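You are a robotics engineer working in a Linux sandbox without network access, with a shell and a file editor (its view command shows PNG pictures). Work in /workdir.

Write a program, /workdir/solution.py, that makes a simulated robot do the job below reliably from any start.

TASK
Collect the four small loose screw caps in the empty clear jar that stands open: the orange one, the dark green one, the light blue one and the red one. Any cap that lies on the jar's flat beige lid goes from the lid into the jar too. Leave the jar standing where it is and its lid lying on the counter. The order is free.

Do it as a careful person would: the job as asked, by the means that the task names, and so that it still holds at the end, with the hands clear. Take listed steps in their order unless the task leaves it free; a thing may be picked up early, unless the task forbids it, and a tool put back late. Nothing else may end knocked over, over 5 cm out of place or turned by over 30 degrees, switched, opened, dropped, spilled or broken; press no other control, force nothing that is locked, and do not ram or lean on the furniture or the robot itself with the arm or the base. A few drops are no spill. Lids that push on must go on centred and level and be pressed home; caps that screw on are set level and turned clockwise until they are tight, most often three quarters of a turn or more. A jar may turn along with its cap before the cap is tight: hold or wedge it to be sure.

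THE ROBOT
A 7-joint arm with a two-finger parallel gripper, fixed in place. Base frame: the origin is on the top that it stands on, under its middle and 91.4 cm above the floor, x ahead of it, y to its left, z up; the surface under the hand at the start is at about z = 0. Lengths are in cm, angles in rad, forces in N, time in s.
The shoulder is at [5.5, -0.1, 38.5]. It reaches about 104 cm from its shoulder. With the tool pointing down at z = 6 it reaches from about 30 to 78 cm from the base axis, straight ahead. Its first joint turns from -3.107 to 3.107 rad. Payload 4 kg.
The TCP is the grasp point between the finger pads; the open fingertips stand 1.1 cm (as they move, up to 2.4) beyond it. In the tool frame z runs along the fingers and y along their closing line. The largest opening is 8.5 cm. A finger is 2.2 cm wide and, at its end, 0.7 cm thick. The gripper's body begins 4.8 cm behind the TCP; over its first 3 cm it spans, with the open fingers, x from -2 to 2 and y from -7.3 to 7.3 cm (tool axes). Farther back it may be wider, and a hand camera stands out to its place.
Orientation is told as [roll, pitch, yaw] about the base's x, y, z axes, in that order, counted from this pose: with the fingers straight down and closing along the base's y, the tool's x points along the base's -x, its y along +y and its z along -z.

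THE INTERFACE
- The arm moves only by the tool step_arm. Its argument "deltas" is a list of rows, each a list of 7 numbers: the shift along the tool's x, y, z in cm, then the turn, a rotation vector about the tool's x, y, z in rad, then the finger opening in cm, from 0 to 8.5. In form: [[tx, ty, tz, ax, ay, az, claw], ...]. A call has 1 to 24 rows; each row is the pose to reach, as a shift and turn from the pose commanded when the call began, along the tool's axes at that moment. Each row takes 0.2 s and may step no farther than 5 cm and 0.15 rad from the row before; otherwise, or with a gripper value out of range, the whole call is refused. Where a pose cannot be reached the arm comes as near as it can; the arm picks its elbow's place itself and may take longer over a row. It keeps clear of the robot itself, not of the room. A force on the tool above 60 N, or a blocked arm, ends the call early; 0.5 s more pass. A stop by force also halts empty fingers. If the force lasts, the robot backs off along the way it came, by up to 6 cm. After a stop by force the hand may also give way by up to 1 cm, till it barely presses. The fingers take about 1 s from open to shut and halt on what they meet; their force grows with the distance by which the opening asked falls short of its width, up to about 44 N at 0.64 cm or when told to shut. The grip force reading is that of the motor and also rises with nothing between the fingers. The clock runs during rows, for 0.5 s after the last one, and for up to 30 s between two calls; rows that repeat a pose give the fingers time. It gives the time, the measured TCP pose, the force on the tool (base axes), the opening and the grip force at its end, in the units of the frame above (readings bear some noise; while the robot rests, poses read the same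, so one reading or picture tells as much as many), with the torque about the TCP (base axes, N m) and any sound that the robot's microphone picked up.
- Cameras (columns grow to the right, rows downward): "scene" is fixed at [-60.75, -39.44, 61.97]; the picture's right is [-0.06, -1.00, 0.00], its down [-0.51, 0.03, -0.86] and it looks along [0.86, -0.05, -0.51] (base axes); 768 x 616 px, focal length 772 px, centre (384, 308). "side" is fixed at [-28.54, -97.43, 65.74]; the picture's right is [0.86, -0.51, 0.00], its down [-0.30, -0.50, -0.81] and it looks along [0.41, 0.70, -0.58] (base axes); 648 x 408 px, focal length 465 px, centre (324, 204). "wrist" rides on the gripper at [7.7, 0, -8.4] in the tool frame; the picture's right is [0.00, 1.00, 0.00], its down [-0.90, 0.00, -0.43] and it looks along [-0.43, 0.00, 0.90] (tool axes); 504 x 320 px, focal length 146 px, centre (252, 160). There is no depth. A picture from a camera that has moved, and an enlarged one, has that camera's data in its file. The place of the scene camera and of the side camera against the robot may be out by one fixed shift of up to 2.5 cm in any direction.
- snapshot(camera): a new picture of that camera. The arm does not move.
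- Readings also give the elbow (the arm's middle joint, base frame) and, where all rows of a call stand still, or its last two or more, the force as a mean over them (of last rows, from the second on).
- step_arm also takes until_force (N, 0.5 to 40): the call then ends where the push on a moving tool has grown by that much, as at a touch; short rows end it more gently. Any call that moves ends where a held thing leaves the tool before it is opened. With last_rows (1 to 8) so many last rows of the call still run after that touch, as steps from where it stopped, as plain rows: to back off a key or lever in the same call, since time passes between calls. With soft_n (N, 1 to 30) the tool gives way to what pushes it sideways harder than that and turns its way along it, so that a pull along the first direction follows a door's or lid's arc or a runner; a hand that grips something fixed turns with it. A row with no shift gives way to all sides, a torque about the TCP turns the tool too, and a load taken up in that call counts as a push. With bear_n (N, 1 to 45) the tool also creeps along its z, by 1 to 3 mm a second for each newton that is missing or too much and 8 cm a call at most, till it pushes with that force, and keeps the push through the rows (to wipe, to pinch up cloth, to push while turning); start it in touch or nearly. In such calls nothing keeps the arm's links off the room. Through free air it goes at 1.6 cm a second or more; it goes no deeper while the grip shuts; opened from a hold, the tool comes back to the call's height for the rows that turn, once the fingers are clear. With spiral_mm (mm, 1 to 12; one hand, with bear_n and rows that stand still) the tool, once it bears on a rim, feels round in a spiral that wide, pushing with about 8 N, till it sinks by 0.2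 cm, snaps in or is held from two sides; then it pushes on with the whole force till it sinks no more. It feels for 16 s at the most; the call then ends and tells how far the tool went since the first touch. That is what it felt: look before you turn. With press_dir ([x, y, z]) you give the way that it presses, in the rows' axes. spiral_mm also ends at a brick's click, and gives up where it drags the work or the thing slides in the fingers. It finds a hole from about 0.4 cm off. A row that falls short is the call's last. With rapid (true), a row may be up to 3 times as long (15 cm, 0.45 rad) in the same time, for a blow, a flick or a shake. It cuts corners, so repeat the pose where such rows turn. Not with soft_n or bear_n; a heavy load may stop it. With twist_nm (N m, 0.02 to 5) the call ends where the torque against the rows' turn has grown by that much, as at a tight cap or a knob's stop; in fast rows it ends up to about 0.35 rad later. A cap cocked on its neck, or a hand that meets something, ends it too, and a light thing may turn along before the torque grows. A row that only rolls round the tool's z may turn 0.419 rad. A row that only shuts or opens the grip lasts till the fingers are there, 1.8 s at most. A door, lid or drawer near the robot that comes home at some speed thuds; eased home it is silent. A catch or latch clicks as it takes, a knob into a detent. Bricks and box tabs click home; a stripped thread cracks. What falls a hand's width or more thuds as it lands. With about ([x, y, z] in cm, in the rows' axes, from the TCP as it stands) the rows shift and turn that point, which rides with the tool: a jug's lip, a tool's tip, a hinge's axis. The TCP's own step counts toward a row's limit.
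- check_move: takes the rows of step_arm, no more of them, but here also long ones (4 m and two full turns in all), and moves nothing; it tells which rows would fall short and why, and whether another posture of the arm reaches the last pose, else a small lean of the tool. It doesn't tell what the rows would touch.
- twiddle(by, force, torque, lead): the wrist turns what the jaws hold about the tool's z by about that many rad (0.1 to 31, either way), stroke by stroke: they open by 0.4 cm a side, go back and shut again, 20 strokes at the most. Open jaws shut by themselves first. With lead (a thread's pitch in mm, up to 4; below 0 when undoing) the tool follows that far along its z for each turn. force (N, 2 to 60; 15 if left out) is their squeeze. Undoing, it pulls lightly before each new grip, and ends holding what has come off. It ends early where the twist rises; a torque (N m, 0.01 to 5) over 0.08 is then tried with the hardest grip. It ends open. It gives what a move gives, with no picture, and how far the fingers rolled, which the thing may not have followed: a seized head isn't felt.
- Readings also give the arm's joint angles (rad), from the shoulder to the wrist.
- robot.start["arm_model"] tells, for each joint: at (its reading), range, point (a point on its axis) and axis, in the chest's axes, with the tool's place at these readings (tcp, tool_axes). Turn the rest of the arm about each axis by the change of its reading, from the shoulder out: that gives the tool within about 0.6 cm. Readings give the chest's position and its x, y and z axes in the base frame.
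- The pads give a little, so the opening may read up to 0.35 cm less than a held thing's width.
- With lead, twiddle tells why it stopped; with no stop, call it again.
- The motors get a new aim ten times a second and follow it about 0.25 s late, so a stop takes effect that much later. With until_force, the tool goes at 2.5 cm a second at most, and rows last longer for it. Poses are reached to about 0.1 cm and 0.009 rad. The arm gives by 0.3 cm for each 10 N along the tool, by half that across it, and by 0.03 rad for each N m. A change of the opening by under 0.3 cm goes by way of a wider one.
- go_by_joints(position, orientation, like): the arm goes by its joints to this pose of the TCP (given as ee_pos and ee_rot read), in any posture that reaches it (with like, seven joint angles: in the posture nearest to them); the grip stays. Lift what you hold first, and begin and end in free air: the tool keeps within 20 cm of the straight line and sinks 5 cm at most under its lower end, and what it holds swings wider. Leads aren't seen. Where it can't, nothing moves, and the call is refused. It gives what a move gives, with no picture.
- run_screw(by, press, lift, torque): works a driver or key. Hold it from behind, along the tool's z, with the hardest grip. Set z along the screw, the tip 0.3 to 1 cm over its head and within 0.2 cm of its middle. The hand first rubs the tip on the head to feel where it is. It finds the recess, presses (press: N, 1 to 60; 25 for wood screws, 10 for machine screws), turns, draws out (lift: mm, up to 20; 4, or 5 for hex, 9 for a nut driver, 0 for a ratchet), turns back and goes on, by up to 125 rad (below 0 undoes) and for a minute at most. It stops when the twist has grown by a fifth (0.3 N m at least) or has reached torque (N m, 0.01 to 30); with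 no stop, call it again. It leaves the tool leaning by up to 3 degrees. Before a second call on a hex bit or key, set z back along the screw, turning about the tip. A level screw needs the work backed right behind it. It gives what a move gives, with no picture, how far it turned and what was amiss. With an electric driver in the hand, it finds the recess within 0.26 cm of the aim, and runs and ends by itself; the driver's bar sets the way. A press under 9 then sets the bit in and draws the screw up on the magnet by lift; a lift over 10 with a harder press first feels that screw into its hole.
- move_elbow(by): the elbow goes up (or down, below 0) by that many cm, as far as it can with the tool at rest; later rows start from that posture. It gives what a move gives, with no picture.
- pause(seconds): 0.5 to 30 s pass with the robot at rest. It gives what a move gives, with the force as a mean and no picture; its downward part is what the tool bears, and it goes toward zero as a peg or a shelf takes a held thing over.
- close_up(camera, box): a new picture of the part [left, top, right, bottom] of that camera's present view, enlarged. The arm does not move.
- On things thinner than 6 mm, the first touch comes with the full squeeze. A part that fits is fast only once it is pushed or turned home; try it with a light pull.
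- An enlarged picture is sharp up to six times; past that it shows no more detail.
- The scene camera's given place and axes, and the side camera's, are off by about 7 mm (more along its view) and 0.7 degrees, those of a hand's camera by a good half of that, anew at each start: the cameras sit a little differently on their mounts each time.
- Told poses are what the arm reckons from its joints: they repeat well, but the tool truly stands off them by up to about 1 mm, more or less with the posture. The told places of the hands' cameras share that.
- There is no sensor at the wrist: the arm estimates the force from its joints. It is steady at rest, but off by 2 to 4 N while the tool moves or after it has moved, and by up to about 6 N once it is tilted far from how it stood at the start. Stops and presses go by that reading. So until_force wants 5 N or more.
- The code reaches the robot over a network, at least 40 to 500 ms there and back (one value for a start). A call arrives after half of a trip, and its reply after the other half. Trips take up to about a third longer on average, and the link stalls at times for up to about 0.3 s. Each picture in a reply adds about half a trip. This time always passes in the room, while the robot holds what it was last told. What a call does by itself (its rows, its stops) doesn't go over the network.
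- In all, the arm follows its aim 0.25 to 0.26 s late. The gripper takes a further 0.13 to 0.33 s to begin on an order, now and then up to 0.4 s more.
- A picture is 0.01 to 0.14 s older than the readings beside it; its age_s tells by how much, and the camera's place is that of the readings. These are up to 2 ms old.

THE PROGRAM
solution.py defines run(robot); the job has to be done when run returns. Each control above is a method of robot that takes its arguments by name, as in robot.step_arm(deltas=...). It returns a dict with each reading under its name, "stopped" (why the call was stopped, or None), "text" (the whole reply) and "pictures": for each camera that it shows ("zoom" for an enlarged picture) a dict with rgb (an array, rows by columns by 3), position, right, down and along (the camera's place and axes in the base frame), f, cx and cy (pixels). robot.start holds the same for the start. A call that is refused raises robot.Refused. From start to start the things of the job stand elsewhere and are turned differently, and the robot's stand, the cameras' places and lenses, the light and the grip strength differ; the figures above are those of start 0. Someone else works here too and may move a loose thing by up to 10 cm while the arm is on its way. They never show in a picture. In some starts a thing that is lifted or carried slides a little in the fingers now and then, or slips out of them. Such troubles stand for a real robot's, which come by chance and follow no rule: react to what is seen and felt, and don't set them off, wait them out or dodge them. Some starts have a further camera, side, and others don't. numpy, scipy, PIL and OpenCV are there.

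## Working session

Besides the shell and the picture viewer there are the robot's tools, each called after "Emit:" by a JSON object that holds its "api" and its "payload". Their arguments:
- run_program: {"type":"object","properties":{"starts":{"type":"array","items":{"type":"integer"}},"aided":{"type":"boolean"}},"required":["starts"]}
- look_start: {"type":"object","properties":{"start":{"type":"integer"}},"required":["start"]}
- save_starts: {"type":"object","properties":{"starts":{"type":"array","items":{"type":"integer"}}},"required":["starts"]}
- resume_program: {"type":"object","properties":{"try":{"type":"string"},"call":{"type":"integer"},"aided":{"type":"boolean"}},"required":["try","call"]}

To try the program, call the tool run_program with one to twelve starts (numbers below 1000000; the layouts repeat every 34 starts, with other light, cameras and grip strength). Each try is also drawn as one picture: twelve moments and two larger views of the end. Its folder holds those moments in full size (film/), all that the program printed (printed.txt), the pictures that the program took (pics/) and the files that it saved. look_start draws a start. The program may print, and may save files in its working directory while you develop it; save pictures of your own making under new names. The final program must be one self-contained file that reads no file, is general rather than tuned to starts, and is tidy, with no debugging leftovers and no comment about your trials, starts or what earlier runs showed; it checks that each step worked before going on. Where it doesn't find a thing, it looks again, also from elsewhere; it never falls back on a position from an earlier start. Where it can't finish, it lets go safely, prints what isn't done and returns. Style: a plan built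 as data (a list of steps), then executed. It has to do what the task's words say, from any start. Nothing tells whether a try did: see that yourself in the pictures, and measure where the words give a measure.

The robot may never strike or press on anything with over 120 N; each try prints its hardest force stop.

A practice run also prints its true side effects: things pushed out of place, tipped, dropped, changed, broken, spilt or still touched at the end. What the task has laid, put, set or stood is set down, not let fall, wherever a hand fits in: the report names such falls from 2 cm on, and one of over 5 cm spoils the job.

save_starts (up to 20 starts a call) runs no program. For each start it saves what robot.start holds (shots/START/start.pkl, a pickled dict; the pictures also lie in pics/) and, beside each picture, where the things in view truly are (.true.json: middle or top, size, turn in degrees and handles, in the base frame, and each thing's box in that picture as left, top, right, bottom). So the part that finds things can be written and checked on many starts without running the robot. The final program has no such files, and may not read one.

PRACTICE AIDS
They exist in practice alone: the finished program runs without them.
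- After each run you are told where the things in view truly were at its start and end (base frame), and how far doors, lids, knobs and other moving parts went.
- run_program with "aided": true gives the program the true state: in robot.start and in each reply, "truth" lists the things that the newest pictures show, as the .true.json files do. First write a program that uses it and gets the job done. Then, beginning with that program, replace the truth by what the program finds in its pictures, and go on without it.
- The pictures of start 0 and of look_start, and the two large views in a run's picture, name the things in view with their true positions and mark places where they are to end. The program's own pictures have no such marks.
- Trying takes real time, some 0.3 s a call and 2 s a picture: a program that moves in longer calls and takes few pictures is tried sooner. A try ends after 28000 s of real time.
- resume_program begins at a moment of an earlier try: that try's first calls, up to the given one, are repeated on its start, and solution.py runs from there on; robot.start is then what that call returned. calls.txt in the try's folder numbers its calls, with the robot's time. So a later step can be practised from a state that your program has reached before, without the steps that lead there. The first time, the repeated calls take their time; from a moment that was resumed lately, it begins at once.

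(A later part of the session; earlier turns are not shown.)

```bash
cd /workdir; sed -n 430,860p solution.py
```

```text
        return np.concatenate(gaps + [tolerance * error / usual])

    error = np.zeros(6)
    for tolerance in 0.3, 0.1, 0.04:
        error = least_squares(misfit, error, args=(tolerance,), loss="cauchy", f_scale=tolerance, x_scale=usual).x
    return error


# ---------------------------------------------------------------- finding things

# The ways in which a cap's axis may point: upright, or level in any direction.
CAP_AXES = np.array([UP] + [[np.cos(a), np.sin(a), 0] for a in np.linspace(0, np.pi, 12, endpoint=False)])


@dataclass
class Sighting:
    """The ray from a camera to the middle of a cap, and how badly the patch fits the cap's shape."""
    origin: np.ndarray
    ray: np.ndarray
    misfit: float

    def on_level(self, height):
        return self.origin + self.ray * (height - self.origin[2]) / self.ray[2]

    def miss(self, point):
        return np.linalg.norm(np.cross(point - self.origin, self.ray))


def measure_patch(view, outline, cap, height):
    """Compare a patch's widths with those that the cap would show with its middle at this height."""
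    rays = view.rays(outline[:, 0])
    ray = rays.mean(0) / np.linalg.norm(rays.mean(0))
    distance = (height - view.origin[2]) / ray[2]
    across = np.linalg.svd(ray[None])[2][1:]
    flat = (distance * rays @ across.T).astype(np.float32)
    angles = np.linspace(0, np.pi, 12, endpoint=False)
    spokes = np.c_[np.cos(angles), np.sin(angles)]
    widths = np.ptp(flat @ spokes.T, axis=0) + distance * (ray @ view.axes[:, 2]) / view.lens[0, 0]
    slant = np.abs(CAP_AXES @ across.T @ spokes.T).clip(0, 1)
    expected = cap.diameter * np.sqrt(1 - slant ** 2) + cap.height * slant
    hull = cv2.moments(cv2.convexHull(flat))
    ragged = 1 - cv2.contourArea(flat) / hull["m00"]
    misfit = np.sqrt(((widths - expected) ** 2).mean(1)).min() / cap.diameter + 0.5 * ragged
    middle = distance * ray + np.array([hull["m10"], hull["m01"]]) / hull["m00"] @ across
    return Sighting(view.origin, middle / np.linalg.norm(middle), misfit)


def sight_cap(view, cap, height=1.7, limit=0.2):
    """The patch of a view that has a cap's colour and best fits its shape, or None."""
    tint = cap.tint(*view.colours)
    sightings = []
    for level in 0.15, 0.22, 0.32, 0.45, 0.6:
        mask = cv2.morphologyEx((tint > level).astype(np.uint8), cv2.MORPH_OPEN, np.ones((3, 3)))
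        for outline in cv2.findContours(mask, cv2.RETR_EXTERNAL, cv2.CHAIN_APPROX_SIMPLE)[0]:
            if cv2.contourArea(outline) > 40 and on_worktop(view.on_level(outline[0, 0], height)):
                sightings.append(measure_patch(view, outline, cap, height))
    return min((s for s in sightings if s.misfit < limit), key=lambda s: s.misfit, default=None)


def crossing(sightings):
    """The point nearest to the rays of some sightings; near and well-shaped ones count most."""
    weights = [(np.eye(3) - np.outer(s.ray, s.ray)) * (s.ray[2] / s.origin[2] / max(s.misfit, 0.05)) ** 2
               for s in sightings]
    return np.linalg.solve(sum(weights), sum(weight @ s.origin for weight, s in zip(weights, sightings)))


def agreeing(sightings):
    """The largest group of sightings, two at least, that meet in a point just above the counter."""
    for count in range(len(sightings), 1, -1):
        for group in combinations(sightings[::-1], count):
            point = crossing(group)
            if -0.5 < point[2] < 6 and all(s.miss(point) < 0.5 for s in group):
                return list(group)
    return []


def ring_scores(view, centres):
    """How well the near half of the jar's ring stands out, for a jar at each of these places."""
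    toward = view.origin - centres
    facing = np.arctan2(toward[..., 1], toward[..., 0])
    ridges = []
    for angle in np.linspace(-1.3, 1.3, 21):
        spoke = np.dstack([np.cos(facing + angle), np.sin(facing + angle), 0 * facing])
        inner, ring, outer = (view.sample(view.lightness, centres + (RING_RADIUS + step) * spoke)
                              for step in (-0.35, 0, 0.35))
        ridges.append(np.clip(ring - np.maximum(inner, outer), -0.1, 0.2))
    return np.mean(ridges, 0)


def sight_jar(views, around, reach):
    """The middle of the jar, if these views show it standing within reach of a point; else None."""
    grid = level_grid(around, reach, 0.2, RING_HEIGHT)
    scores = np.mean([ring_scores(view, grid) for view in views], 0) * on_worktop(grid)
    if scores.max() < 0.1:
        return None
    peak = apart(grid, grid.reshape(-1, 3)[scores.argmax()]) < 0.7
    weights = np.maximum(scores[peak] - 0.6 * scores.max(), 0)
    return at_height(np.average(grid[peak], 0, weights), JAR.height / 2)


def area_in_jar(view, cap, jar):
    """How much of the jar's floor, seen from above, has a cap's colour, in square cm."""
    pitch = 0.1
    grid = level_grid(jar, JAR.diameter / 2, pitch, 2.5)
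    tinted = view.sample(cap.tint(*view.colours), grid) > 0.3
    return (tinted & (apart(grid, jar) < JAR.diameter / 2 - 0.4)).sum() * pitch ** 2


class Eyes:
    """Takes the pictures, and learns how the wrist camera truly sits on the tool."""

    def __init__(self, robot, arm):
        self.robot, self.arm = robot, arm
        self.fixed_cameras = [name for name in robot.start["pictures"] if name != "wrist"]
        view = View.of(robot.start["pictures"]["wrist"])
        self.mount = replace(view, origin=arm.axes.T @ (view.origin - arm.position), axes=arm.axes.T @ view.axes)
        self.matched = []
        self.error = np.zeros(6)

    def glimpses(self, things):
        """The rough places at which the fixed cameras show these things."""
        places = []
        for name in self.fixed_cameras:
            view = View.of(self.robot.snapshot(camera=name)["pictures"][name])
            for thing in things:
                if thing is JAR:
                    places.append(sight_jar([view], WORKTOP_MIDDLE, 38))
                elif sighting := sight_cap(view, thing):
                    places.append(sighting.on_level(thing.height))
        return [place for place in places if place is not None]

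    def _told_view(self, target, zoom):
        tcp, tool = self.arm.position, self.arm.axes
        camera = replace(self.mount, origin=tcp + tool @ self.mount.origin, axes=tool @ self.mount.axes)
        half = camera.size / zoom / 2
        middle = np.clip(camera.pixels(target), half, camera.size - half)
        box = np.r_[middle - half, middle + half].round().astype(int).tolist()
        return View.of(self.robot.close_up(camera="wrist", box=box)["pictures"]["zoom"])

    def look(self, target, zoom):
        """An enlarged wrist view of a point."""
        return self._told_view(target, zoom).remounted(self.error)

    def survey(self, centre):
        """Three wrist views of the counter round a point, a shift and a turn apart."""
        views = []
        for shift, yaws in (9, [0]), (-9, [0]), (-9, [np.pi / 2, -np.pi / 2]):
            spot = at_height(centre, 0) + [0, shift, 0]
            self.arm.travel(Pose(at_height(spot + pull * (WORKTOP_MIDDLE - spot), SURVEY_HEIGHT), tool_axes(yaw))
                            for pull in np.linspace(0, 1, 6) for yaw in yaws)
            views.append(self._told_view(spot, 2))
        self.matched += [(pair, counter_matches(*pair, centre)) for pair in combinations(views, 2)]
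        self.error = mount_error(self.matched)
        return [view.remounted(self.error) for view in views]

    def look_down(self, spot, target):
        """A wrist view of a target, with the camera straight above a spot."""
        self.arm.travel(Pose(at_height(spot - axes @ self.mount.origin, HOVER_HEIGHT + 2), axes)
                        for axes in self.arm.upright_axes())
        return self.look(target, 2)


# ---------------------------------------------------------------- grasps

SPARE_OPENING = 2.2
TIP_GAP = 0.3
PAD_HALF_WIDTH = 1.1

# The hand behind the fingers, as boxes in the tool frame: body, wrist, camera, its bracket, back box.
HAND_BOXES = (((-2, -7.3, -9.5), (2, 7.3, -4.8)), ((-4.5, -4.5, -22), (4.5, 4.5, -9.5)),
              ((4, -1.6, -13), (10.3, 1.6, -7.5)), ((4, -5, -17), (9, 5, -13.5)), ((-6, -1.6, -14), (-3.5, 1.6, -8.5)))


def tip_reach(opening):
    """How far the fingertips stand beyond the TCP; they swing out as they close."""
    return np.sqrt(5.75 ** 2 - (opening / 2 - 0.57) ** 2) - 3.3


def hand_points(opening):
    """Points that fill the hand, in the tool frame."""
    half, tip = opening / 2, tip_reach(opening)
    finger = (((-PAD_HALF_WIDTH, half, tip - 1), (PAD_HALF_WIDTH, half + 0.7, tip)),
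              ((-PAD_HALF_WIDTH, half, tip - 3.75), (PAD_HALF_WIDTH, half + 1.5, tip - 1)),
              ((-2, half, -4.8), (2, half + 3.1, tip - 3.75)))
    grids = [np.meshgrid(*(np.linspace(a, b, int(b - a) + 2) for a, b in zip(*box))) for box in finger + HAND_BOXES]
    points = np.vstack([np.stack(grid, -1).reshape(-1, 3) for grid in grids])
    return np.vstack([points, points * [1, -1, 1]])


def cylinder_gap(points, thing, centre):
    """The least distance of points from a thing that stands upright at this centre."""
    corner = (thing.diameter / 2, centre[2] + thing.height / 2)
    return box_distance(np.c_[apart(points, centre), points[:, 2]], (-INF, -INF), corner).min()


def grasp_position(cap, centre, axes):
    """Where the TCP goes so that the pads close on a cap, their tips just above what it lies on."""
    along = axes[:, 2]
    tip = np.array(centre) + 0.5 * along
    tip[2] = max(centre[2] - cap.height / 2, 0) + TIP_GAP + PAD_HALF_WIDTH * abs(axes[2, 0])
    return tip - tip_reach(cap.diameter) * along


def grasp_poses(cap, places, present, blocked):
    """Poses above a cap from which the hand can go down on it, the best first.

    A good one keeps the hand well off the jar and the other caps, leans and turns little,
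    and does not close along a line that was blocked before.
    """
    hand = hand_points(cap.diameter + SPARE_OPENING)
    others = [other for other in CAPS if other is not cap and other in places]
    ranked = []
    for yaw in YAWS:
        for lean in 0.0, 0.25, -0.25, 0.5, -0.5:
            axes = tool_axes(yaw, lean)
            position = grasp_position(cap, places[cap], axes)
            points = position + hand @ axes.T
            gap = min(cylinder_gap(points, JAR, places[JAR]), *(box_distance(points, *box).min() for box in FURNITURE))
            if gap < 0.5:
                continue
            cost = 2 / min(gap, 3) + 8 * abs(lean) + 0.1 * abs(yaw) + 0.1 * np.linalg.norm(turn_between(present, axes))
            cost += sum(5 * max(1.0 - cylinder_gap(points, other, places[other]), 0) for other in others)
            cost += sum(4 * abs(axes[:, 1] @ line) ** 4 for line in blocked)
            dip = HOVER_HEIGHT - position[2]
            ranked.append((cost, Pose(position + dip * UP, axes, dip)))
    return [pose for _, pose in sorted(ranked, key=lambda entry: entry[0])]


# ---------------------------------------------------------------- the job

MOVED = 1.0  # a thing that is seen this far from its place has been moved
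MAX_SETBACKS = 6


class Job:
    """What is known of the things, and the steps of the job. A step that does not work raises Setback."""

    def __init__(self, robot):
        self.arm = Arm(robot)
        self.eyes = Eyes(robot, self.arm)
        self.places = {}
        self.sightings = {}
        self.blocked = defaultdict(list)
        self.collected = set()
        self.grasp_pose = None
        self.gripping = False

    def _survey(self, centre):
        """Note the place of each thing that shows round a point."""
        views = self.eyes.survey(centre)
        jar = sight_jar(views, centre, 25)
        if jar is not None:
            self.places[JAR] = jar
        for cap in CAPS:
            sightings = agreeing([sighting for view in views if (sighting := sight_cap(view, cap))])
            if sightings and JAR in self.places and apart(crossing(sightings), self.places[JAR]) > JAR.diameter / 2:
                self.places[cap], self.sightings[cap] = crossing(sightings), sightings
                self.collected.discard(cap)

    def _search(self, thing):
        """Survey where the fixed cameras show a thing, then all along the worktop, till it is found."""
        sweep = [WORKTOP_MIDDLE + [0, y, 0] for y in (0, 22, -22)]
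        for spot in self.eyes.glimpses([thing]) + sweep:
            self._survey(spot)
            if thing in self.places:
                return
        raise Setback("it is nowhere to be seen")

    def _shows_in_jar(self, cap):
        """Look in through the mouth, from straight above and then aslant, till a cap shows."""
        floor = at_height(self.places[JAR], 0)
        views = (self.eyes.look_down(floor + [x, y, 0], floor) for x, y in ((0, 0), (-5, 0), (0, 5), (5, 0), (0, -5)))
        return any(area_in_jar(view, cap, floor) > 0.8 for view in views)

    def _is_holding(self):
        return self.gripping and self.arm.opening > 1.0

    def _check_hold(self):
        if not self._is_holding():
            raise Setback("it has left the fingers")

    def clear_hand(self, _):
        """Leave the hand open and high up; a cap that it still holds is set down where it came from."""
        self.arm.rise(HOVER_HEIGHT)
        if self._is_holding():
            pose = self.arm.travel([self.grasp_pose])
            with suppress(Setback):
                self.arm.line(pose.position - pose.dip * UP, pose.axes, feel=True)
            self.arm.grip(self.arm.opening + SPARE_OPENING)
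        self.gripping = False
        self.arm.rise(SURVEY_HEIGHT)
        self.arm.grip(FULL_OPENING)

    def overlook(self, _):
        """Forget all places and survey the area where the fixed cameras show the things."""
        self.places.clear()
        glimpses = self.eyes.glimpses([JAR] + [cap for cap in CAPS if cap not in self.collected])
        self._survey(np.mean(glimpses, 0) if glimpses else WORKTOP_MIDDLE)

    def locate(self, thing):
        if thing in self.places:
            return
        if thing is not JAR and self._shows_in_jar(thing):
            self.collected.add(thing)
        else:
            self._search(thing)

    def approach(self, cap):
        """Bring the open fingers just above a cap, making sure on the way that nothing has moved."""
        place = self.places[cap]
        pose = self.grasp_pose = self.arm.travel(grasp_poses(cap, self.places, self.arm.axes, self.blocked[cap]))
        self.arm.grip(cap.diameter + SPARE_OPENING)
        jar = sight_jar([self.eyes.look(place, 1)], self.places[JAR], 12)
        if jar is not None and apart(jar, self.places[JAR]) > MOVED:
            raise Setback("the jar is no longer at its place")
        self.arm.line(pose.position - (pose.dip - cap.height - 2.5) * UP, pose.axes, feel=True)
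        sighting = sight_cap(self.eyes.look(place, 2), cap, place[2])
        if sighting is None or sighting.miss(place) > MOVED:
            raise Setback("it is no longer at its place")
        self.places[cap] = crossing(self.sightings[cap] + [sighting])

    def grasp(self, cap):
        axes = self.grasp_pose.axes
        try:
            self.arm.line(grasp_position(cap, self.places[cap], axes), axes, feel=True)
            self.arm.grip(0)
            width = self.arm.opening
            if not cap.height - 0.5 < width < np.hypot(cap.diameter, cap.height):
                self.arm.grip(cap.diameter + SPARE_OPENING)
                raise Setback(f"the fingers closed to {width:.1f} cm, which is not its width")
        except Setback:
            self.blocked[cap].append(axes[:, 1])
            raise
        self.gripping = True
        del self.places[cap]

    def carry(self, cap):
        """Bring the held cap over the jar's mouth, and see that the mouth is there."""
        self.arm.rise(HOVER_HEIGHT)
        for _ in range(3):
            self._check_hold()
            self.locate(JAR)
            above = at_height(self.places.pop(JAR), HOVER_HEIGHT)
            self.arm.travel(Pose(above, axes, HOVER_HEIGHT - JAR.height) for axes in self.arm.upright_axes())
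            jar = sight_jar([self.eyes.look(at_height(above, RING_HEIGHT), 1.5)], above, 4)
            if jar is not None and apart(jar, above) < MOVED:
                self.places[JAR] = jar
                return
        raise Setback("the jar's mouth is not under the hand")

    def release(self, cap):
        """Lower the cap to the rim and let go; fingers that went deeper would jam in the mouth."""
        self._check_hold()
        height = JAR.height + TIP_GAP + tip_reach(self.arm.opening)
        self.arm.line(at_height(self.places[JAR], height), self.arm.axes, feel=True)
        self.arm.grip(FULL_OPENING)
        self.gripping = False
        self.arm.rise(HOVER_HEIGHT)

    def confirm(self, cap):
        if not self._shows_in_jar(cap):
            raise Setback("it does not show in the jar")
        self.collected.add(cap)

    def inspect(self, _):
        """See that the jar still stands at its place and that no collected cap shows outside it."""
        collected = set(self.collected)
        self._survey(self.places.pop(JAR))
        if JAR not in self.places:
            raise Setback("the jar does not show standing at its place")
        if self.collected != collected:
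            raise Setback("a cap shows outside the jar")


@dataclass
class Step:
    action: Callable
    thing: Thing = None

    def __str__(self):
        return self.action.__name__ + (f" {self.thing.name}" if self.thing else "")


CAP_ACTIONS = (Job.locate, Job.approach, Job.grasp, Job.carry, Job.release, Job.confirm)


def make_plan(caps):
    plan = [Step(Job.clear_hand), Step(Job.overlook), Step(Job.locate, JAR)]
    plan += [Step(action, cap) for cap in caps for action in CAP_ACTIONS]
    return plan + [Step(Job.inspect, JAR)]


def execute(plan, job, robot):
    """Do a plan's steps in order, passing over caps that are in the jar; return the step that failed, if any."""
    for step in plan:
        if step.thing in job.collected:
            continue
        try:
            step.action(job, step.thing)
        except (Setback, robot.Refused) as trouble:
            print(f"{step}: {trouble}")
            return step
    return None


def run(robot):
    job = Job(robot)
    setbacks = Counter()
    failed = execute(make_plan(CAPS), job, robot)
    while failed:
        setbacks[failed.thing] += 1
        if setbacks[JAR] + setbacks[None] >= MAX_SETBACKS:
            print(f"Not done: given up at the step '{failed}'.")
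            break
        caps = sorted((cap for cap in CAPS if setbacks[cap] < MAX_SETBACKS), key=lambda cap: setbacks[cap])
        failed = execute(make_plan(caps), job, robot)
    execute([Step(Job.clear_hand)], job, robot)
    missing = [cap.name for cap in CAPS if cap not in job.collected]
    print(f"Not done: not seen in the jar: {', '.join(missing)}." if missing else "All four caps are in the jar.")
```

```bash
cd /workdir; ls runs/010_start100 runs/010_start100/film; cat runs/010_start100/calls.txt | head -40
```

```text
runs/010_start100:
calls.txt
film
film.png
pics
printed.txt
solution.py

runs/010_start100/film:
00_0s.png
01_7s.png
02_25s.png
03_31s.png
04_45s.png
05_61s.png
06_74s.png
07_86s.png
08_100s.png
09_106s.png
10_119s.png
11_131s.png
1 1.2 s step_arm
2 1.4 s snapshot
3 2.0 s snapshot
4 4.3 s step_arm
5 4.5 s close_up
6 6.6 s step_arm
7 6.8 s close_up
8 10.3 s step_arm
9 10.4 s close_up
10 15.6 s step_arm
11 17.5 s step_arm
12 17.6 s close_up
13 24.5 s step_arm
14 24.7 s close_up
15 27.2 s step_arm
16 29.3 s step_arm
17 31.3 s step_arm
18 33.6 s go_by_joints
19 34.5 s step_arm
20 34.6 s close_up
21 37.0 s step_arm
22 39.0 s step_arm
23 40.0 s step_arm
24 41.3 s step_arm
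25 41.4 s close_up
26 45.3 s step_arm
27 47.2 s step_arm
28 47.3 s close_up
29 53.9 s step_arm
30 54.0 s close_up
31 56.8 s step_arm
32 58.7 s step_arm
33 60.7 s step_arm
34 62.6 s step_arm
35 62.7 s close_up
36 65.0 s step_arm
37 67.2 s step_arm
38 68.3 s step_arm
39 69.5 s step_arm
40 69.7 s close_up
```

Emit:
{"api": "run_program", "payload": {"starts": [200,201,202,203,204,205,206,207,208,209,210,211]}}

```text
start 200: the program ran to its end; ended at 129 s after 77 calls; force stops 0; side effects: none; picture: runs/011_start200/film.png
truly, at the start (base frame, cm): orange bottle cap middle [3.0, -37.0, 2.3], turned -90.0 degrees; clear jar middle [1.0, -52.0, 7.9], turned -90.0 degrees; lid middle [3.0, -33.2, 2.3], turned -90.0 degrees; lid middle [-6.0, -42.0, 0.9], turned -90.0 degrees; lid middle [0.0, -64.0, 1.4], turned -90.0 degrees; lid middle [3.0, -35.0, 0.8], turned -90.0 degrees
truly, at the end (base frame, cm): orange bottle cap middle [1.1, -51.8, 7.4], turned -90.0 degrees; clear jar middle [1.0, -52.0, 7.9], turned -90.0 degrees; lid middle [0.8, -52.1, 5.8], turned -90.0 degrees; lid middle [1.2, -51.9, 1.3], turned -87.0 degrees; lid middle [0.9, -52.1, 3.6], turned -95.0 degrees; kitchen scale tare button middle [14.4, -62.5, 1.9], slid to -0.0 (shut 0.0, open 0.2); slice of bread middle [16.9, -77.0, 1.9]; kitchen scale middle [23.0, -57.0, 0.9], turned -90.0 degrees; bread board middle [17.0, -77.0, 0.6], turned -90.0 degrees; lid middle [3.0, -35.0, 0.7], turned -90.0 degrees
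truly, parts that move: kettle lid turns from 0 (shut) to 82 (open) degrees: -0 at the start, -0 to -0 on the way, -0 at the end; kettle switch turns from 0 (shut) to 14 (open) degrees: 0 at the start, 0 to 0 on the way, 0 at the end; kitchen scale tare button slides from 0 (shut) to 2 (open) mm: -0 at the start, -0 to -0 on the way, -0 at the end; toaster cancel button slides from 0 (shut) to 2 (open) mm: -0 at the start, -0 to -0 on the way, -0 at the end; toaster browning dial turns from 0 (shut) to 250 (open) degrees: 100 at the start, 100 to 100 on the way, 100 at the end
All four caps are in the jar.

start 201: the program ran to its end; ended at 134 s after 77 calls; force stops 0; side effects: none; picture: runs/011_start201/film.png
truly, at the start (base frame, cm): orange bottle cap middle [3.0, -37.0, 2.3], turned -90.0 degrees; clear jar middle [1.0, -52.0, 7.9], turned -90.0 degrees; lid middle [3.0, -33.2, 2.3], turned -90.0 degrees; lid middle [-6.0, -42.0, 0.9], turned -90.0 degrees; lid middle [0.0, -64.0, 1.4], turned -90.0 degrees; kettle lid middle [33.0, -28.6, 21.5], turned to -0.0 degrees (shut 0.0, open 82.0); lid middle [3.0, -35.0, 0.8], turned -90.0 degrees; kettle switch middle [23.3, -33.8, 3.8], turned to 0.0 degrees (shut 0.0, open 14.0); kitchen scale tare button middle [14.4, -62.5, 1.9], slid to -0.0 (shut 0.0, open 0.2); lid middle [41.5, -50.0, 15.4], turned -90.0 degrees; kitchen scale middle [23.0, -57.0, 0.9], turned -90.0 degrees; kettle middle [33.0, -31.4, 11.4], turned -90.0 degrees
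truly, at the end (base frame, cm): orange bottle cap middle [0.9, -51.4, 7.4], turned -95.0 degrees; clear jar middle [1.0, -52.0, 7.9], turned -90.0 degrees; lid middle [1.2, -51.9, 5.8], turned -89.0 degrees; lid middle [0.9, -52.1, 1.3], turned -88.0 degrees; lid middle [0.9, -51.9, 3.6], turned -95.0 degrees; kitchen scale tare button middle [14.4, -62.5, 1.9], slid to -0.0 (shut 0.0, open 0.2); slice of bread middle [16.9, -77.0, 1.9]; kitchen scale middle [23.0, -57.0, 0.9], turned -90.0 degrees; bread board middle [17.0, -77.0, 0.6], turned -90.0 degrees; lid middle [3.0, -35.0, 0.7], turned -90.0 degrees
truly, parts that move: kettle lid turns from 0 (shut) to 82 (open) degrees: -0 at the start, -0 to -0 on the way, -0 at the end; kettle switch turns from 0 (shut) to 14 (open) degrees: 0 at the start, 0 to 0 on the way, 0 at the end; kitchen scale tare button slides from 0 (shut) to 2 (open) mm: -0 at the start, -0 to -0 on the way, -0 at the end; toaster cancel button slides from 0 (shut) to 2 (open) mm: -0 at the start, -0 to -0 on the way, -0 at the end; toaster browning dial turns from 0 (shut) to 250 (open) degrees: 100 at the start, 100 to 100 on the way, 100 at the end
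All four caps are in the jar.

start 202: the program ran to its end; ended at 138 s after 83 calls; force stops 0; side effects: none; picture: runs/011_start202/film.png
truly, at the start (base frame, cm): orange bottle cap middle [3.0, -37.0, 2.3], turned -90.0 degrees; clear jar middle [1.0, -52.0, 7.9], turned -90.0 degrees; lid middle [3.0, -33.2, 2.3], turned -90.0 degrees; lid middle [-6.0, -42.0, 0.9], turned -90.0 degrees; lid middle [0.0, -64.0, 1.4], turned -90.0 degrees; kettle lid middle [33.0, -28.6, 21.5], turned to -0.0 degrees (shut 0.0, open 82.0); lid middle [41.5, -50.0, 15.4], turned -90.0 degrees; kettle base plug middle [48.8, -19.0, 21.6], turned -90.0 degrees; kettle middle [33.0, -31.4, 11.4], turned -90.0 degrees; jar of rice middle [41.5, -50.0, 7.9], turned -90.0 degrees; oil bottle middle [43.4, -60.4, 10.9], turned 79.0 degrees; kettle switch middle [23.3, -33.8, 3.8], turned to 0.0 degrees (shut 0.0, open 14.0); kettle base cord middle [46.4, -19.6, 6.8]; kettle base middle [33.0, -28.2, 1.2], turned -90.0 degrees; lid middle [40.0, -8.0, 13.4], turned -90.0 degrees; kitchen scale middle [23.0, -57.0, 0.9], turned -90.0 degrees
truly, at the end (base frame, cm): orange bottle cap middle [3.7, -52.8, 3.5], turned 116.0 degrees; clear jar middle [1.0, -52.0, 7.9], turned -90.0 degrees; lid middle [1.9, -48.9, 2.0], turned -18.0 degrees; lid middle [0.9, -52.3, 1.3], turned -86.0 degrees; lid middle [-0.3, -53.9, 3.5], turned -101.0 degrees; kitchen scale tare button middle [14.4, -62.5, 1.9], slid to -0.0 (shut 0.0, open 0.2); slice of bread middle [16.9, -77.0, 1.9]; kitchen scale middle [23.0, -57.0, 0.9], turned -90.0 degrees; bread board middle [17.0, -77.0, 0.6], turned -90.0 degrees; lid middle [3.0, -35.0, 0.7], turned -90.0 degrees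; lid middle [41.5, -50.0, 15.4], turned -90.0 degrees
truly, parts that move: kettle lid turns from 0 (shut) to 82 (open) degrees: -0 at the start, -0 to -0 on the way, -0 at the end; kettle switch turns from 0 (shut) to 14 (open) degrees: 0 at the start, 0 to 0 on the way, 0 at the end; kitchen scale tare button slides from 0 (shut) to 2 (open) mm: -0 at the start, -0 to -0 on the way, -0 at the end; toaster cancel button slides from 0 (shut) to 2 (open) mm: -0 at the start, -0 to -0 on the way, -0 at the end; toaster browning dial turns from 0 (shut) to 250 (open) degrees: 100 at the start, 100 to 100 on the way, 100 at the end
All four caps are in the jar.

start 203: the program ran to its end; ended at 147 s after 77 calls; force stops 0; side effects: none; picture: runs/011_start203/film.png
truly, at the start (base frame, cm): orange bottle cap middle [3.0, -37.0, 2.3], turned -90.0 degrees; clear jar middle [1.0, -52.0, 7.9], turned -90.0 degrees; lid middle [3.0, -33.2, 2.3], turned -90.0 degrees; lid middle [-6.0, -42.0, 0.9], turned -90.0 degrees; lid middle [0.0, -64.0, 1.4], turned -90.0 degrees
truly, at the end (base frame, cm): orange bottle cap middle [0.8, -52.0, 4.7], turned -92.0 degrees; clear jar middle [1.0, -52.0, 7.9], turned -90.0 degrees; lid middle [1.0, -53.6, 3.0], turned 66.0 degrees; lid middle [0.4, -54.1, 1.3], turned -90.0 degrees; lid middle [1.5, -49.7, 2.2], turned -17.0 degrees; kitchen scale tare button middle [14.4, -62.5, 1.9], slid to -0.0 (shut 0.0, open 0.2); slice of bread middle [16.9, -77.0, 1.9]; kitchen scale middle [23.0, -57.0, 0.9], turned -90.0 degrees; bread board middle [17.0, -77.0, 0.6], turned -90.0 degrees; lid middle [3.0, -35.0, 0.7], turned -90.0 degrees; lid middle [41.5, -50.0, 15.4], turned -90.0 degrees
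truly, parts that move: kettle lid turns from 0 (shut) to 82 (open) degrees: -0 at the start, -0 to -0 on the way, -0 at the end; kettle switch turns from 0 (shut) to 14 (open) degrees: 0 at the start, 0 to 0 on the way, 0 at the end; kitchen scale tare button slides from 0 (shut) to 2 (open) mm: -0 at the start, -0 to -0 on the way, -0 at the end; toaster cancel button slides from 0 (shut) to 2 (open) mm: -0 at the start, -0 to -0 on the way, -0 at the end; toaster browning dial turns from 0 (shut) to 250 (open) degrees: 100 at the start, 100 to 100 on the way, 100 at the end; plate drawer slides from 0 (shut) to 450 (open) mm: 0 at the start, 0 to 0 on the way, 0 at the end
All four caps are in the jar.

start 204: the program ran to its end; ended at 128 s after 77 calls; force stops 0; side effects: none; picture: runs/011_start204/film.png
truly, at the start (base frame, cm): orange bottle cap middle [3.0, -37.0, 2.3], turned -90.0 degrees; clear jar middle [1.0, -52.0, 7.9], turned -90.0 degrees; lid middle [3.0, -33.2, 2.3], turned -90.0 degrees; lid middle [-6.0, -42.0, 0.9], turned -90.0 degrees; lid middle [0.0, -64.0, 1.4], turned -90.0 degrees
truly, at the end (base frame, cm): orange bottle cap middle [0.0, -53.3, 3.7], turned 7.0 degrees; clear jar middle [1.0, -52.0, 7.9], turned -90.0 degrees; lid middle [-1.1, -54.4, 2.0], turned 149.0 degrees; lid middle [1.1, -52.1, 1.3], turned -88.0 degrees; lid middle [2.1, -50.1, 3.4], turned -90.0 degrees; kitchen scale tare button middle [14.4, -62.5, 1.9], slid to -0.0 (shut 0.0, open 0.2); slice of bread middle [16.9, -77.0, 1.9]; kitchen scale middle [23.0, -57.0, 0.9], turned -90.0 degrees; bread board middle [17.0, -77.0, 0.6], turned -90.0 degrees; lid middle [3.0, -35.0, 0.7], turned -90.0 degrees
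truly, parts that move: kettle lid turns from 0 (shut) to 82 (open) degrees: -0 at the start, -0 to -0 on the way, -0 at the end; kettle switch turns from 0 (shut) to 14 (open) degrees: 0 at the start, 0 to 0 on the way, 0 at the end; kitchen scale tare button slides from 0 (shut) to 2 (open) mm: -0 at the start, -0 to -0 on the way, -0 at the end; toaster cancel button slides from 0 (shut) to 2 (open) mm: -0 at the start, -0 to -0 on the way, -0 at the end; toaster browning dial turns from 0 (shut) to 250 (open) degrees: 100 at the start, 100 to 100 on the way, 100 at the end; plate drawer slides from 0 (shut) to 450 (open) mm: 0 at the start, 0 to 0 on the way, 0 at the end
All four caps are in the jar.

start 205: the program ran to its end; ended at 128 s after 77 calls; force stops 0; side effects: none; picture: runs/011_start205/film.png
truly, at the start (base frame, cm): orange bottle cap middle [3.0, -32.0, 2.3], turned -90.0 degrees; clear jar middle [1.0, -47.0, 7.9], turned -90.0 degrees; lid middle [3.0, -28.2, 2.3], turned -90.0 degrees; lid middle [-6.0, -37.0, 0.9], turned -90.0 degrees; lid middle [0.0, -59.0, 1.4], turned -90.0 degrees
truly, at the end (base frame, cm): orange bottle cap middle [2.6, -49.5, 3.2], turned -177.0 degrees; clear jar middle [1.0, -47.0, 7.9], turned -90.0 degrees; lid middle [1.0, -47.0, 5.8], turned -90.0 degrees; lid middle [0.9, -47.0, 1.3], turned -88.0 degrees; lid middle [1.0, -47.0, 3.6], turned -93.0 degrees; kitchen scale tare button middle [14.4, -57.5, 1.9], slid to -0.0 (shut 0.0, open 0.2); slice of bread middle [16.9, -72.0, 1.9]; kitchen scale middle [23.0, -52.0, 0.9], turned -90.0 degrees; bread board middle [17.0, -72.0, 0.6], turned -90.0 degrees; lid middle [3.0, -30.0, 0.7], turned -90.0 degrees
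truly, parts that move: kettle lid turns from 0 (shut) to 82 (open) degrees: -0 at the start, -0 to -0 on the way, -0 at the end; kettle switch turns from 0 (shut) to 14 (open) degrees: 0 at the start, 0 to 0 on the way, 0 at the end; kitchen scale tare button slides from 0 (shut) to 2 (open) mm: -0 at the start, -0 to -0 on the way, -0 at the end; toaster cancel button slides from 0 (shut) to 2 (open) mm: -0 at the start, -0 to -0 on the way, -0 at the end; toaster browning dial turns from 0 (shut) to 250 (open) degrees: 100 at the start, 100 to 100 on the way, 100 at the end
All four caps are in the jar.

start 206: the program ran to its end; ended at 125 s after 77 calls; force stops 0; side effects: none; picture: runs/011_start206/film.png
truly, at the start (base frame, cm): orange bottle cap middle [3.0, -37.0, 2.3], turned -90.0 degrees; clear jar middle [1.0, -52.0, 7.9], turned -90.0 degrees; lid middle [3.0, -33.2, 2.3], turned -90.0 degrees; lid middle [-6.0, -42.0, 0.9], turned -90.0 degrees; lid middle [0.0, -64.0, 1.4], turned -90.0 degrees; kettle lid middle [33.0, -28.6, 21.5], turned to -0.0 degrees (shut 0.0, open 82.0); kettle switch middle [23.3, -33.8, 3.8], turned to 0.0 degrees (shut 0.0, open 14.0); lid middle [41.5, -50.0, 15.4], turned -90.0 degrees; lid middle [3.0, -35.0, 0.8], turned -90.0 degrees; kettle middle [33.0, -31.4, 11.4], turned -90.0 degrees; kitchen scale tare button middle [14.4, -62.5, 1.9], slid to -0.0 (shut 0.0, open 0.2); kitchen scale middle [23.0, -57.0, 0.9], turned -90.0 degrees
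truly, at the end (base frame, cm): orange bottle cap middle [1.0, -52.0, 7.4], turned -90.0 degrees; clear jar middle [1.0, -52.0, 7.9], turned -90.0 degrees; lid middle [1.0, -52.1, 5.8], turned -90.0 degrees; lid middle [0.9, -51.9, 1.3], turned -88.0 degrees; lid middle [1.1, -52.1, 3.6], turned -93.0 degrees; kitchen scale tare button middle [14.4, -62.5, 1.9], slid to -0.0 (shut 0.0, open 0.2); slice of bread middle [16.9, -77.0, 1.9]; kitchen scale middle [23.0, -57.0, 0.9], turned -90.0 degrees; bread board middle [17.0, -77.0, 0.6], turned -90.0 degrees; lid middle [3.0, -35.0, 0.7], turned -90.0 degrees
truly, parts that move: kettle lid turns from 0 (shut) to 82 (open) degrees: -0 at the start, -0 to -0 on the way, -0 at the end; kettle switch turns from 0 (shut) to 14 (open) degrees: 0 at the start, 0 to 0 on the way, 0 at the end; kitchen scale tare button slides from 0 (shut) to 2 (open) mm: -0 at the start, -0 to -0 on the way, -0 at the end; toaster cancel button slides from 0 (shut) to 2 (open) mm: -0 at the start, -0 to -0 on the way, -0 at the end; toaster browning dial turns from 0 (shut) to 250 (open) degrees: 100 at the start, 100 to 100 on the way, 100 at the end
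All four caps are in the jar.

start 207: the program ran to its end; ended at 167 s after 77 calls; force stops 0; side effects: none; picture: runs/011_start207/film.png
truly, at the start (base frame, cm): orange bottle cap middle [3.0, -32.0, 2.3], turned -90.0 degrees; clear jar middle [1.0, -47.0, 7.9], turned -90.0 degrees; lid middle [3.0, -28.2, 2.3], turned -90.0 degrees; lid middle [-6.0, -37.0, 0.9], turned -90.0 degrees; lid middle [0.0, -59.0, 1.4], turned -90.0 degrees; lid middle [3.0, -30.0, 0.8], turned -90.0 degrees
truly, at the end (base frame, cm): orange bottle cap middle [1.0, -46.9, 7.4], turned -92.0 degrees; clear jar middle [1.0, -47.0, 7.9], turned -90.0 degrees; lid middle [1.1, -47.0, 5.8], turned -87.0 degrees; lid middle [0.9, -46.8, 1.3], turned -82.0 degrees; lid middle [1.0, -47.0, 3.6], turned -93.0 degrees; kitchen scale tare button middle [14.4, -57.5, 1.9], slid to -0.0 (shut 0.0, open 0.2); slice of bread middle [16.9, -72.0, 1.9]; kitchen scale middle [23.0, -52.0, 0.9], turned -90.0 degrees; bread board middle [17.0, -72.0, 0.6], turned -90.0 degrees; lid middle [3.0, -30.0, 0.7], turned -90.0 degrees; lid middle [41.5, -45.0, 15.4], turned -90.0 degrees
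truly, parts that move: kettle lid turns from 0 (shut) to 82 (open) degrees: -0 at the start, -0 to -0 on the way, -0 at the end; kettle switch turns from 0 (shut) to 14 (open) degrees: 0 at the start, 0 to 0 on the way, 0 at the end; kitchen scale tare button slides from 0 (shut) to 2 (open) mm: -0 at the start, -0 to -0 on the way, -0 at the end; toaster cancel button slides from 0 (shut) to 2 (open) mm: -0 at the start, -0 to -0 on the way, -0 at the end; toaster browning dial turns from 0 (shut) to 250 (open) degrees: 100 at the start, 100 to 100 on the way, 100 at the end
All four caps are in the jar.

start 208: the program ran to its end; ended at 133 s after 77 calls; force stops 0; side effects: none; picture: runs/011_start208/film.png
truly, at the start (base frame, cm): orange bottle cap middle [3.0, -32.0, 2.3], turned -90.0 degrees; clear jar middle [1.0, -47.0, 7.9], turned -90.0 degrees; lid middle [3.0, -28.2, 2.3], turned -90.0 degrees; lid middle [-6.0, -37.0, 0.9], turned -90.0 degrees; lid middle [0.0, -59.0, 1.4], turned -90.0 degrees; lid middle [3.0, -30.0, 0.8], turned -90.0 degrees
truly, at the end (base frame, cm): orange bottle cap middle [1.0, -46.9, 7.4], turned -98.0 degrees; clear jar middle [1.0, -47.0, 7.9], turned -90.0 degrees; lid middle [1.1, -46.9, 5.8], turned -90.0 degrees; lid middle [0.9, -47.0, 1.3], turned -84.0 degrees; lid middle [1.1, -47.1, 3.6], turned -92.0 degrees; kitchen scale tare button middle [14.4, -57.5, 1.9], slid to -0.0 (shut 0.0, open 0.2); slice of bread middle [16.9, -72.0, 1.9]; kitchen scale middle [23.0, -52.0, 0.9], turned -90.0 degrees; bread board middle [17.0, -72.0, 0.6], turned -90.0 degrees; lid middle [3.0, -30.0, 0.7], turned -90.0 degrees; lid middle [41.5, -45.0, 15.4], turned -90.0 degrees
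truly, parts that move: kettle lid turns from 0 (shut) to 82 (open) degrees: -0 at the start, -0 to -0 on the way, -0 at the end; kettle switch turns from 0 (shut) to 14 (open) degrees: 0 at the start, 0 to 0 on the way, 0 at the end; kitchen scale tare button slides from 0 (shut) to 2 (open) mm: -0 at the start, -0 to -0 on the way, -0 at the end; toaster cancel button slides from 0 (shut) to 2 (open) mm: -0 at the start, -0 to -0 on the way, -0 at the end; toaster browning dial turns from 0 (shut) to 250 (open) degrees: 100 at the start, 100 to 100 on the way, 100 at the end; plate drawer slides from 0 (shut) to 450 (open) mm: 0 at the start, 0 to 0 on the way, 0 at the end
All four caps are in the jar.

start 209: the program ran to its end; ended at 132 s after 77 calls; force stops 0; side effects: none; picture: runs/011_start209/film.png
truly, at the start (base frame, cm): orange bottle cap middle [3.0, -32.0, 2.3], turned -90.0 degrees; clear jar middle [1.0, -47.0, 7.9], turned -90.0 degrees; lid middle [3.0, -28.2, 2.3], turned -90.0 degrees; lid middle [-6.0, -37.0, 0.9], turned -90.0 degrees; lid middle [0.0, -59.0, 1.4], turned -90.0 degrees; kettle lid middle [33.1, -23.5, 21.5], turned to -0.0 degrees (shut 0.0, open 82.0)
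truly, at the end (base frame, cm): orange bottle cap middle [-1.8, -47.2, 2.8], turned 156.0 degrees; clear jar middle [1.0, -47.0, 7.9], turned -90.0 degrees; lid middle [-0.3, -44.0, 2.0], turned -155.0 degrees; lid middle [0.9, -47.1, 1.3], turned -89.0 degrees; lid middle [2.3, -48.8, 3.4], turned -97.0 degrees; kitchen scale tare button middle [14.4, -57.5, 1.9], slid to -0.0 (shut 0.0, open 0.2); slice of bread middle [16.9, -72.0, 1.9]; kitchen scale middle [23.0, -52.0, 0.9], turned -90.0 degrees; bread board middle [17.0, -72.0, 0.6], turned -90.0 degrees; lid middle [3.0, -30.0, 0.7], turned -90.0 degrees
truly, parts that move: kettle lid turns from 0 (shut) to 82 (open) degrees: -0 at the start, -0 to -0 on the way, -0 at the end; kettle switch turns from 0 (shut) to 14 (open) degrees: 0 at the start, 0 to 0 on the way, 0 at the end; kitchen scale tare button slides from 0 (shut) to 2 (open) mm: -0 at the start, -0 to -0 on the way, -0 at the end; toaster cancel button slides from 0 (shut) to 2 (open) mm: -0 at the start, -0 to -0 on the way, -0 at the end; toaster browning dial turns from 0 (shut) to 250 (open) degrees: 100 at the start, 100 to 100 on the way, 100 at the end
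All four caps are in the jar.

start 210: the program ran to its end; ended at 127 s after 77 calls; force stops 0; side effects: none; picture: runs/011_start210/film.png
truly, at the start (base frame, cm): orange bottle cap middle [3.0, -37.0, 2.3], turned -90.0 degrees; clear jar middle [1.0, -52.0, 7.9], turned -90.0 degrees; lid middle [3.0, -33.2, 2.3], turned -90.0 degrees; lid middle [-6.0, -42.0, 0.9], turned -90.0 degrees; lid middle [0.0, -64.0, 1.4], turned -90.0 degrees; kettle lid middle [33.0, -28.6, 21.5], turned to -0.0 degrees (shut 0.0, open 82.0); kettle switch middle [23.3, -33.8, 3.8], turned to 0.0 degrees (shut 0.0, open 14.0); kettle middle [33.0, -31.4, 11.4], turned -90.0 degrees; lid middle [3.0, -35.0, 0.8], turned -90.0 degrees; lid middle [41.5, -50.0, 15.4], turned -90.0 degrees; kettle base plug middle [48.8, -19.0, 21.6], turned -90.0 degrees
truly, at the end (base frame, cm): orange bottle cap middle [0.9, -51.9, 7.4], turned -97.0 degrees; clear jar middle [1.0, -52.0, 7.9], turned -90.0 degrees; lid middle [1.0, -52.0, 5.8], turned -88.0 degrees; lid middle [1.0, -52.2, 1.3], turned -88.0 degrees; lid middle [0.9, -52.0, 3.6], turned -94.0 degrees; kitchen scale tare button middle [14.4, -62.5, 1.9], slid to -0.0 (shut 0.0, open 0.2); slice of bread middle [16.9, -77.0, 1.9]; kitchen scale middle [23.0, -57.0, 0.9], turned -90.0 degrees; bread board middle [17.0, -77.0, 0.6], turned -90.0 degrees; lid middle [3.0, -35.0, 0.7], turned -90.0 degrees
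truly, parts that move: kettle lid turns from 0 (shut) to 82 (open) degrees: -0 at the start, -0 to -0 on the way, -0 at the end; kettle switch turns from 0 (shut) to 14 (open) degrees: 0 at the start, 0 to 0 on the way, 0 at the end; kitchen scale tare button slides from 0 (shut) to 2 (open) mm: -0 at the start, -0 to -0 on the way, -0 at the end; toaster cancel button slides from 0 (shut) to 2 (open) mm: -0 at the start, -0 to -0 on the way, -0 at the end; toaster browning dial turns from 0 (shut) to 250 (open) degrees: 100 at the start, 100 to 100 on the way, 100 at the end; plate drawer slides from 0 (shut) to 450 (open) mm: 0 at the start, 0 to 0 on the way, 0 at the end
All four caps are in the jar.

start 211: the program ran to its end; ended at 164 s after 82 calls; force stops 0; side effects: none; picture: runs/011_start211/film.png
truly, at the start (base frame, cm): orange bottle cap middle [3.0, -42.0, 2.3], turned -90.0 degrees; clear jar middle [1.0, -57.0, 7.9], turned -90.0 degrees; lid middle [3.0, -38.2, 2.3], turned -90.0 degrees; lid middle [-6.0, -47.0, 0.9], turned -90.0 degrees; lid middle [0.0, -69.0, 1.4], turned -90.0 degrees; kettle lid middle [33.0, -33.6, 21.5], turned to -0.0 degrees (shut 0.0, open 82.0); lid middle [41.5, -55.0, 15.4], turned -90.0 degrees; kettle base plug middle [48.8, -24.0, 21.6], turned -90.0 degrees; kettle middle [33.0, -36.4, 11.4], turned -90.0 degrees; jar of rice middle [41.5, -55.0, 7.9], turned -90.0 degrees; kettle switch middle [23.3, -38.8, 3.8], turned to 0.0 degrees (shut 0.0, open 14.0); kettle base middle [33.0, -33.2, 1.2], turned -90.0 degrees; kettle base cord middle [46.4, -24.6, 6.8]; oil bottle middle [43.5, -64.7, 10.9], turned -90.0 degrees; lid middle [40.0, -13.0, 13.4], turned -90.0 degrees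; kitchen scale middle [23.0, -62.0, 0.9], turned -90.0 degrees
truly, at the end (base frame, cm): orange bottle cap middle [-0.9, -54.4, 1.7], turned 34.0 degrees; clear jar middle [1.0, -57.0, 7.9], turned -90.0 degrees; lid middle [2.6, -54.7, 2.2], turned -27.0 degrees; lid middle [1.0, -57.2, 1.3], turned -88.0 degrees; lid middle [-0.3, -58.8, 3.5], turned -93.0 degrees; kitchen scale tare button middle [14.4, -67.5, 1.9], slid to -0.0 (shut 0.0, open 0.2); slice of bread middle [16.9, -82.0, 1.9]; kitchen scale middle [23.0, -62.0, 0.9], turned -90.0 degrees; bread board middle [17.0, -82.0, 0.6], turned -90.0 degrees; lid middle [3.0, -40.0, 0.7], turned -90.0 degrees
truly, parts that move: kettle lid turns from 0 (shut) to 82 (open) degrees: -0 at the start, -0 to -0 on the way, -0 at the end; kettle switch turns from 0 (shut) to 14 (open) degrees: 0 at the start, 0 to 0 on the way, 0 at the end; kitchen scale tare button slides from 0 (shut) to 2 (open) mm: -0 at the start, -0 to -0 on the way, -0 at the end; toaster browning dial turns from 0 (shut) to 250 (open) degrees: 100 at the start, 100 to 100 on the way, 100 at the end; toaster cancel button slides from 0 (shut) to 2 (open) mm: -0 at the start, -0 to -0 on the way, -0 at the end; plate drawer slides from 0 (shut) to 450 (open) mm: 0 at the start, 0 to 0 on the way, 0 at the end
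All four caps are in the jar.
```

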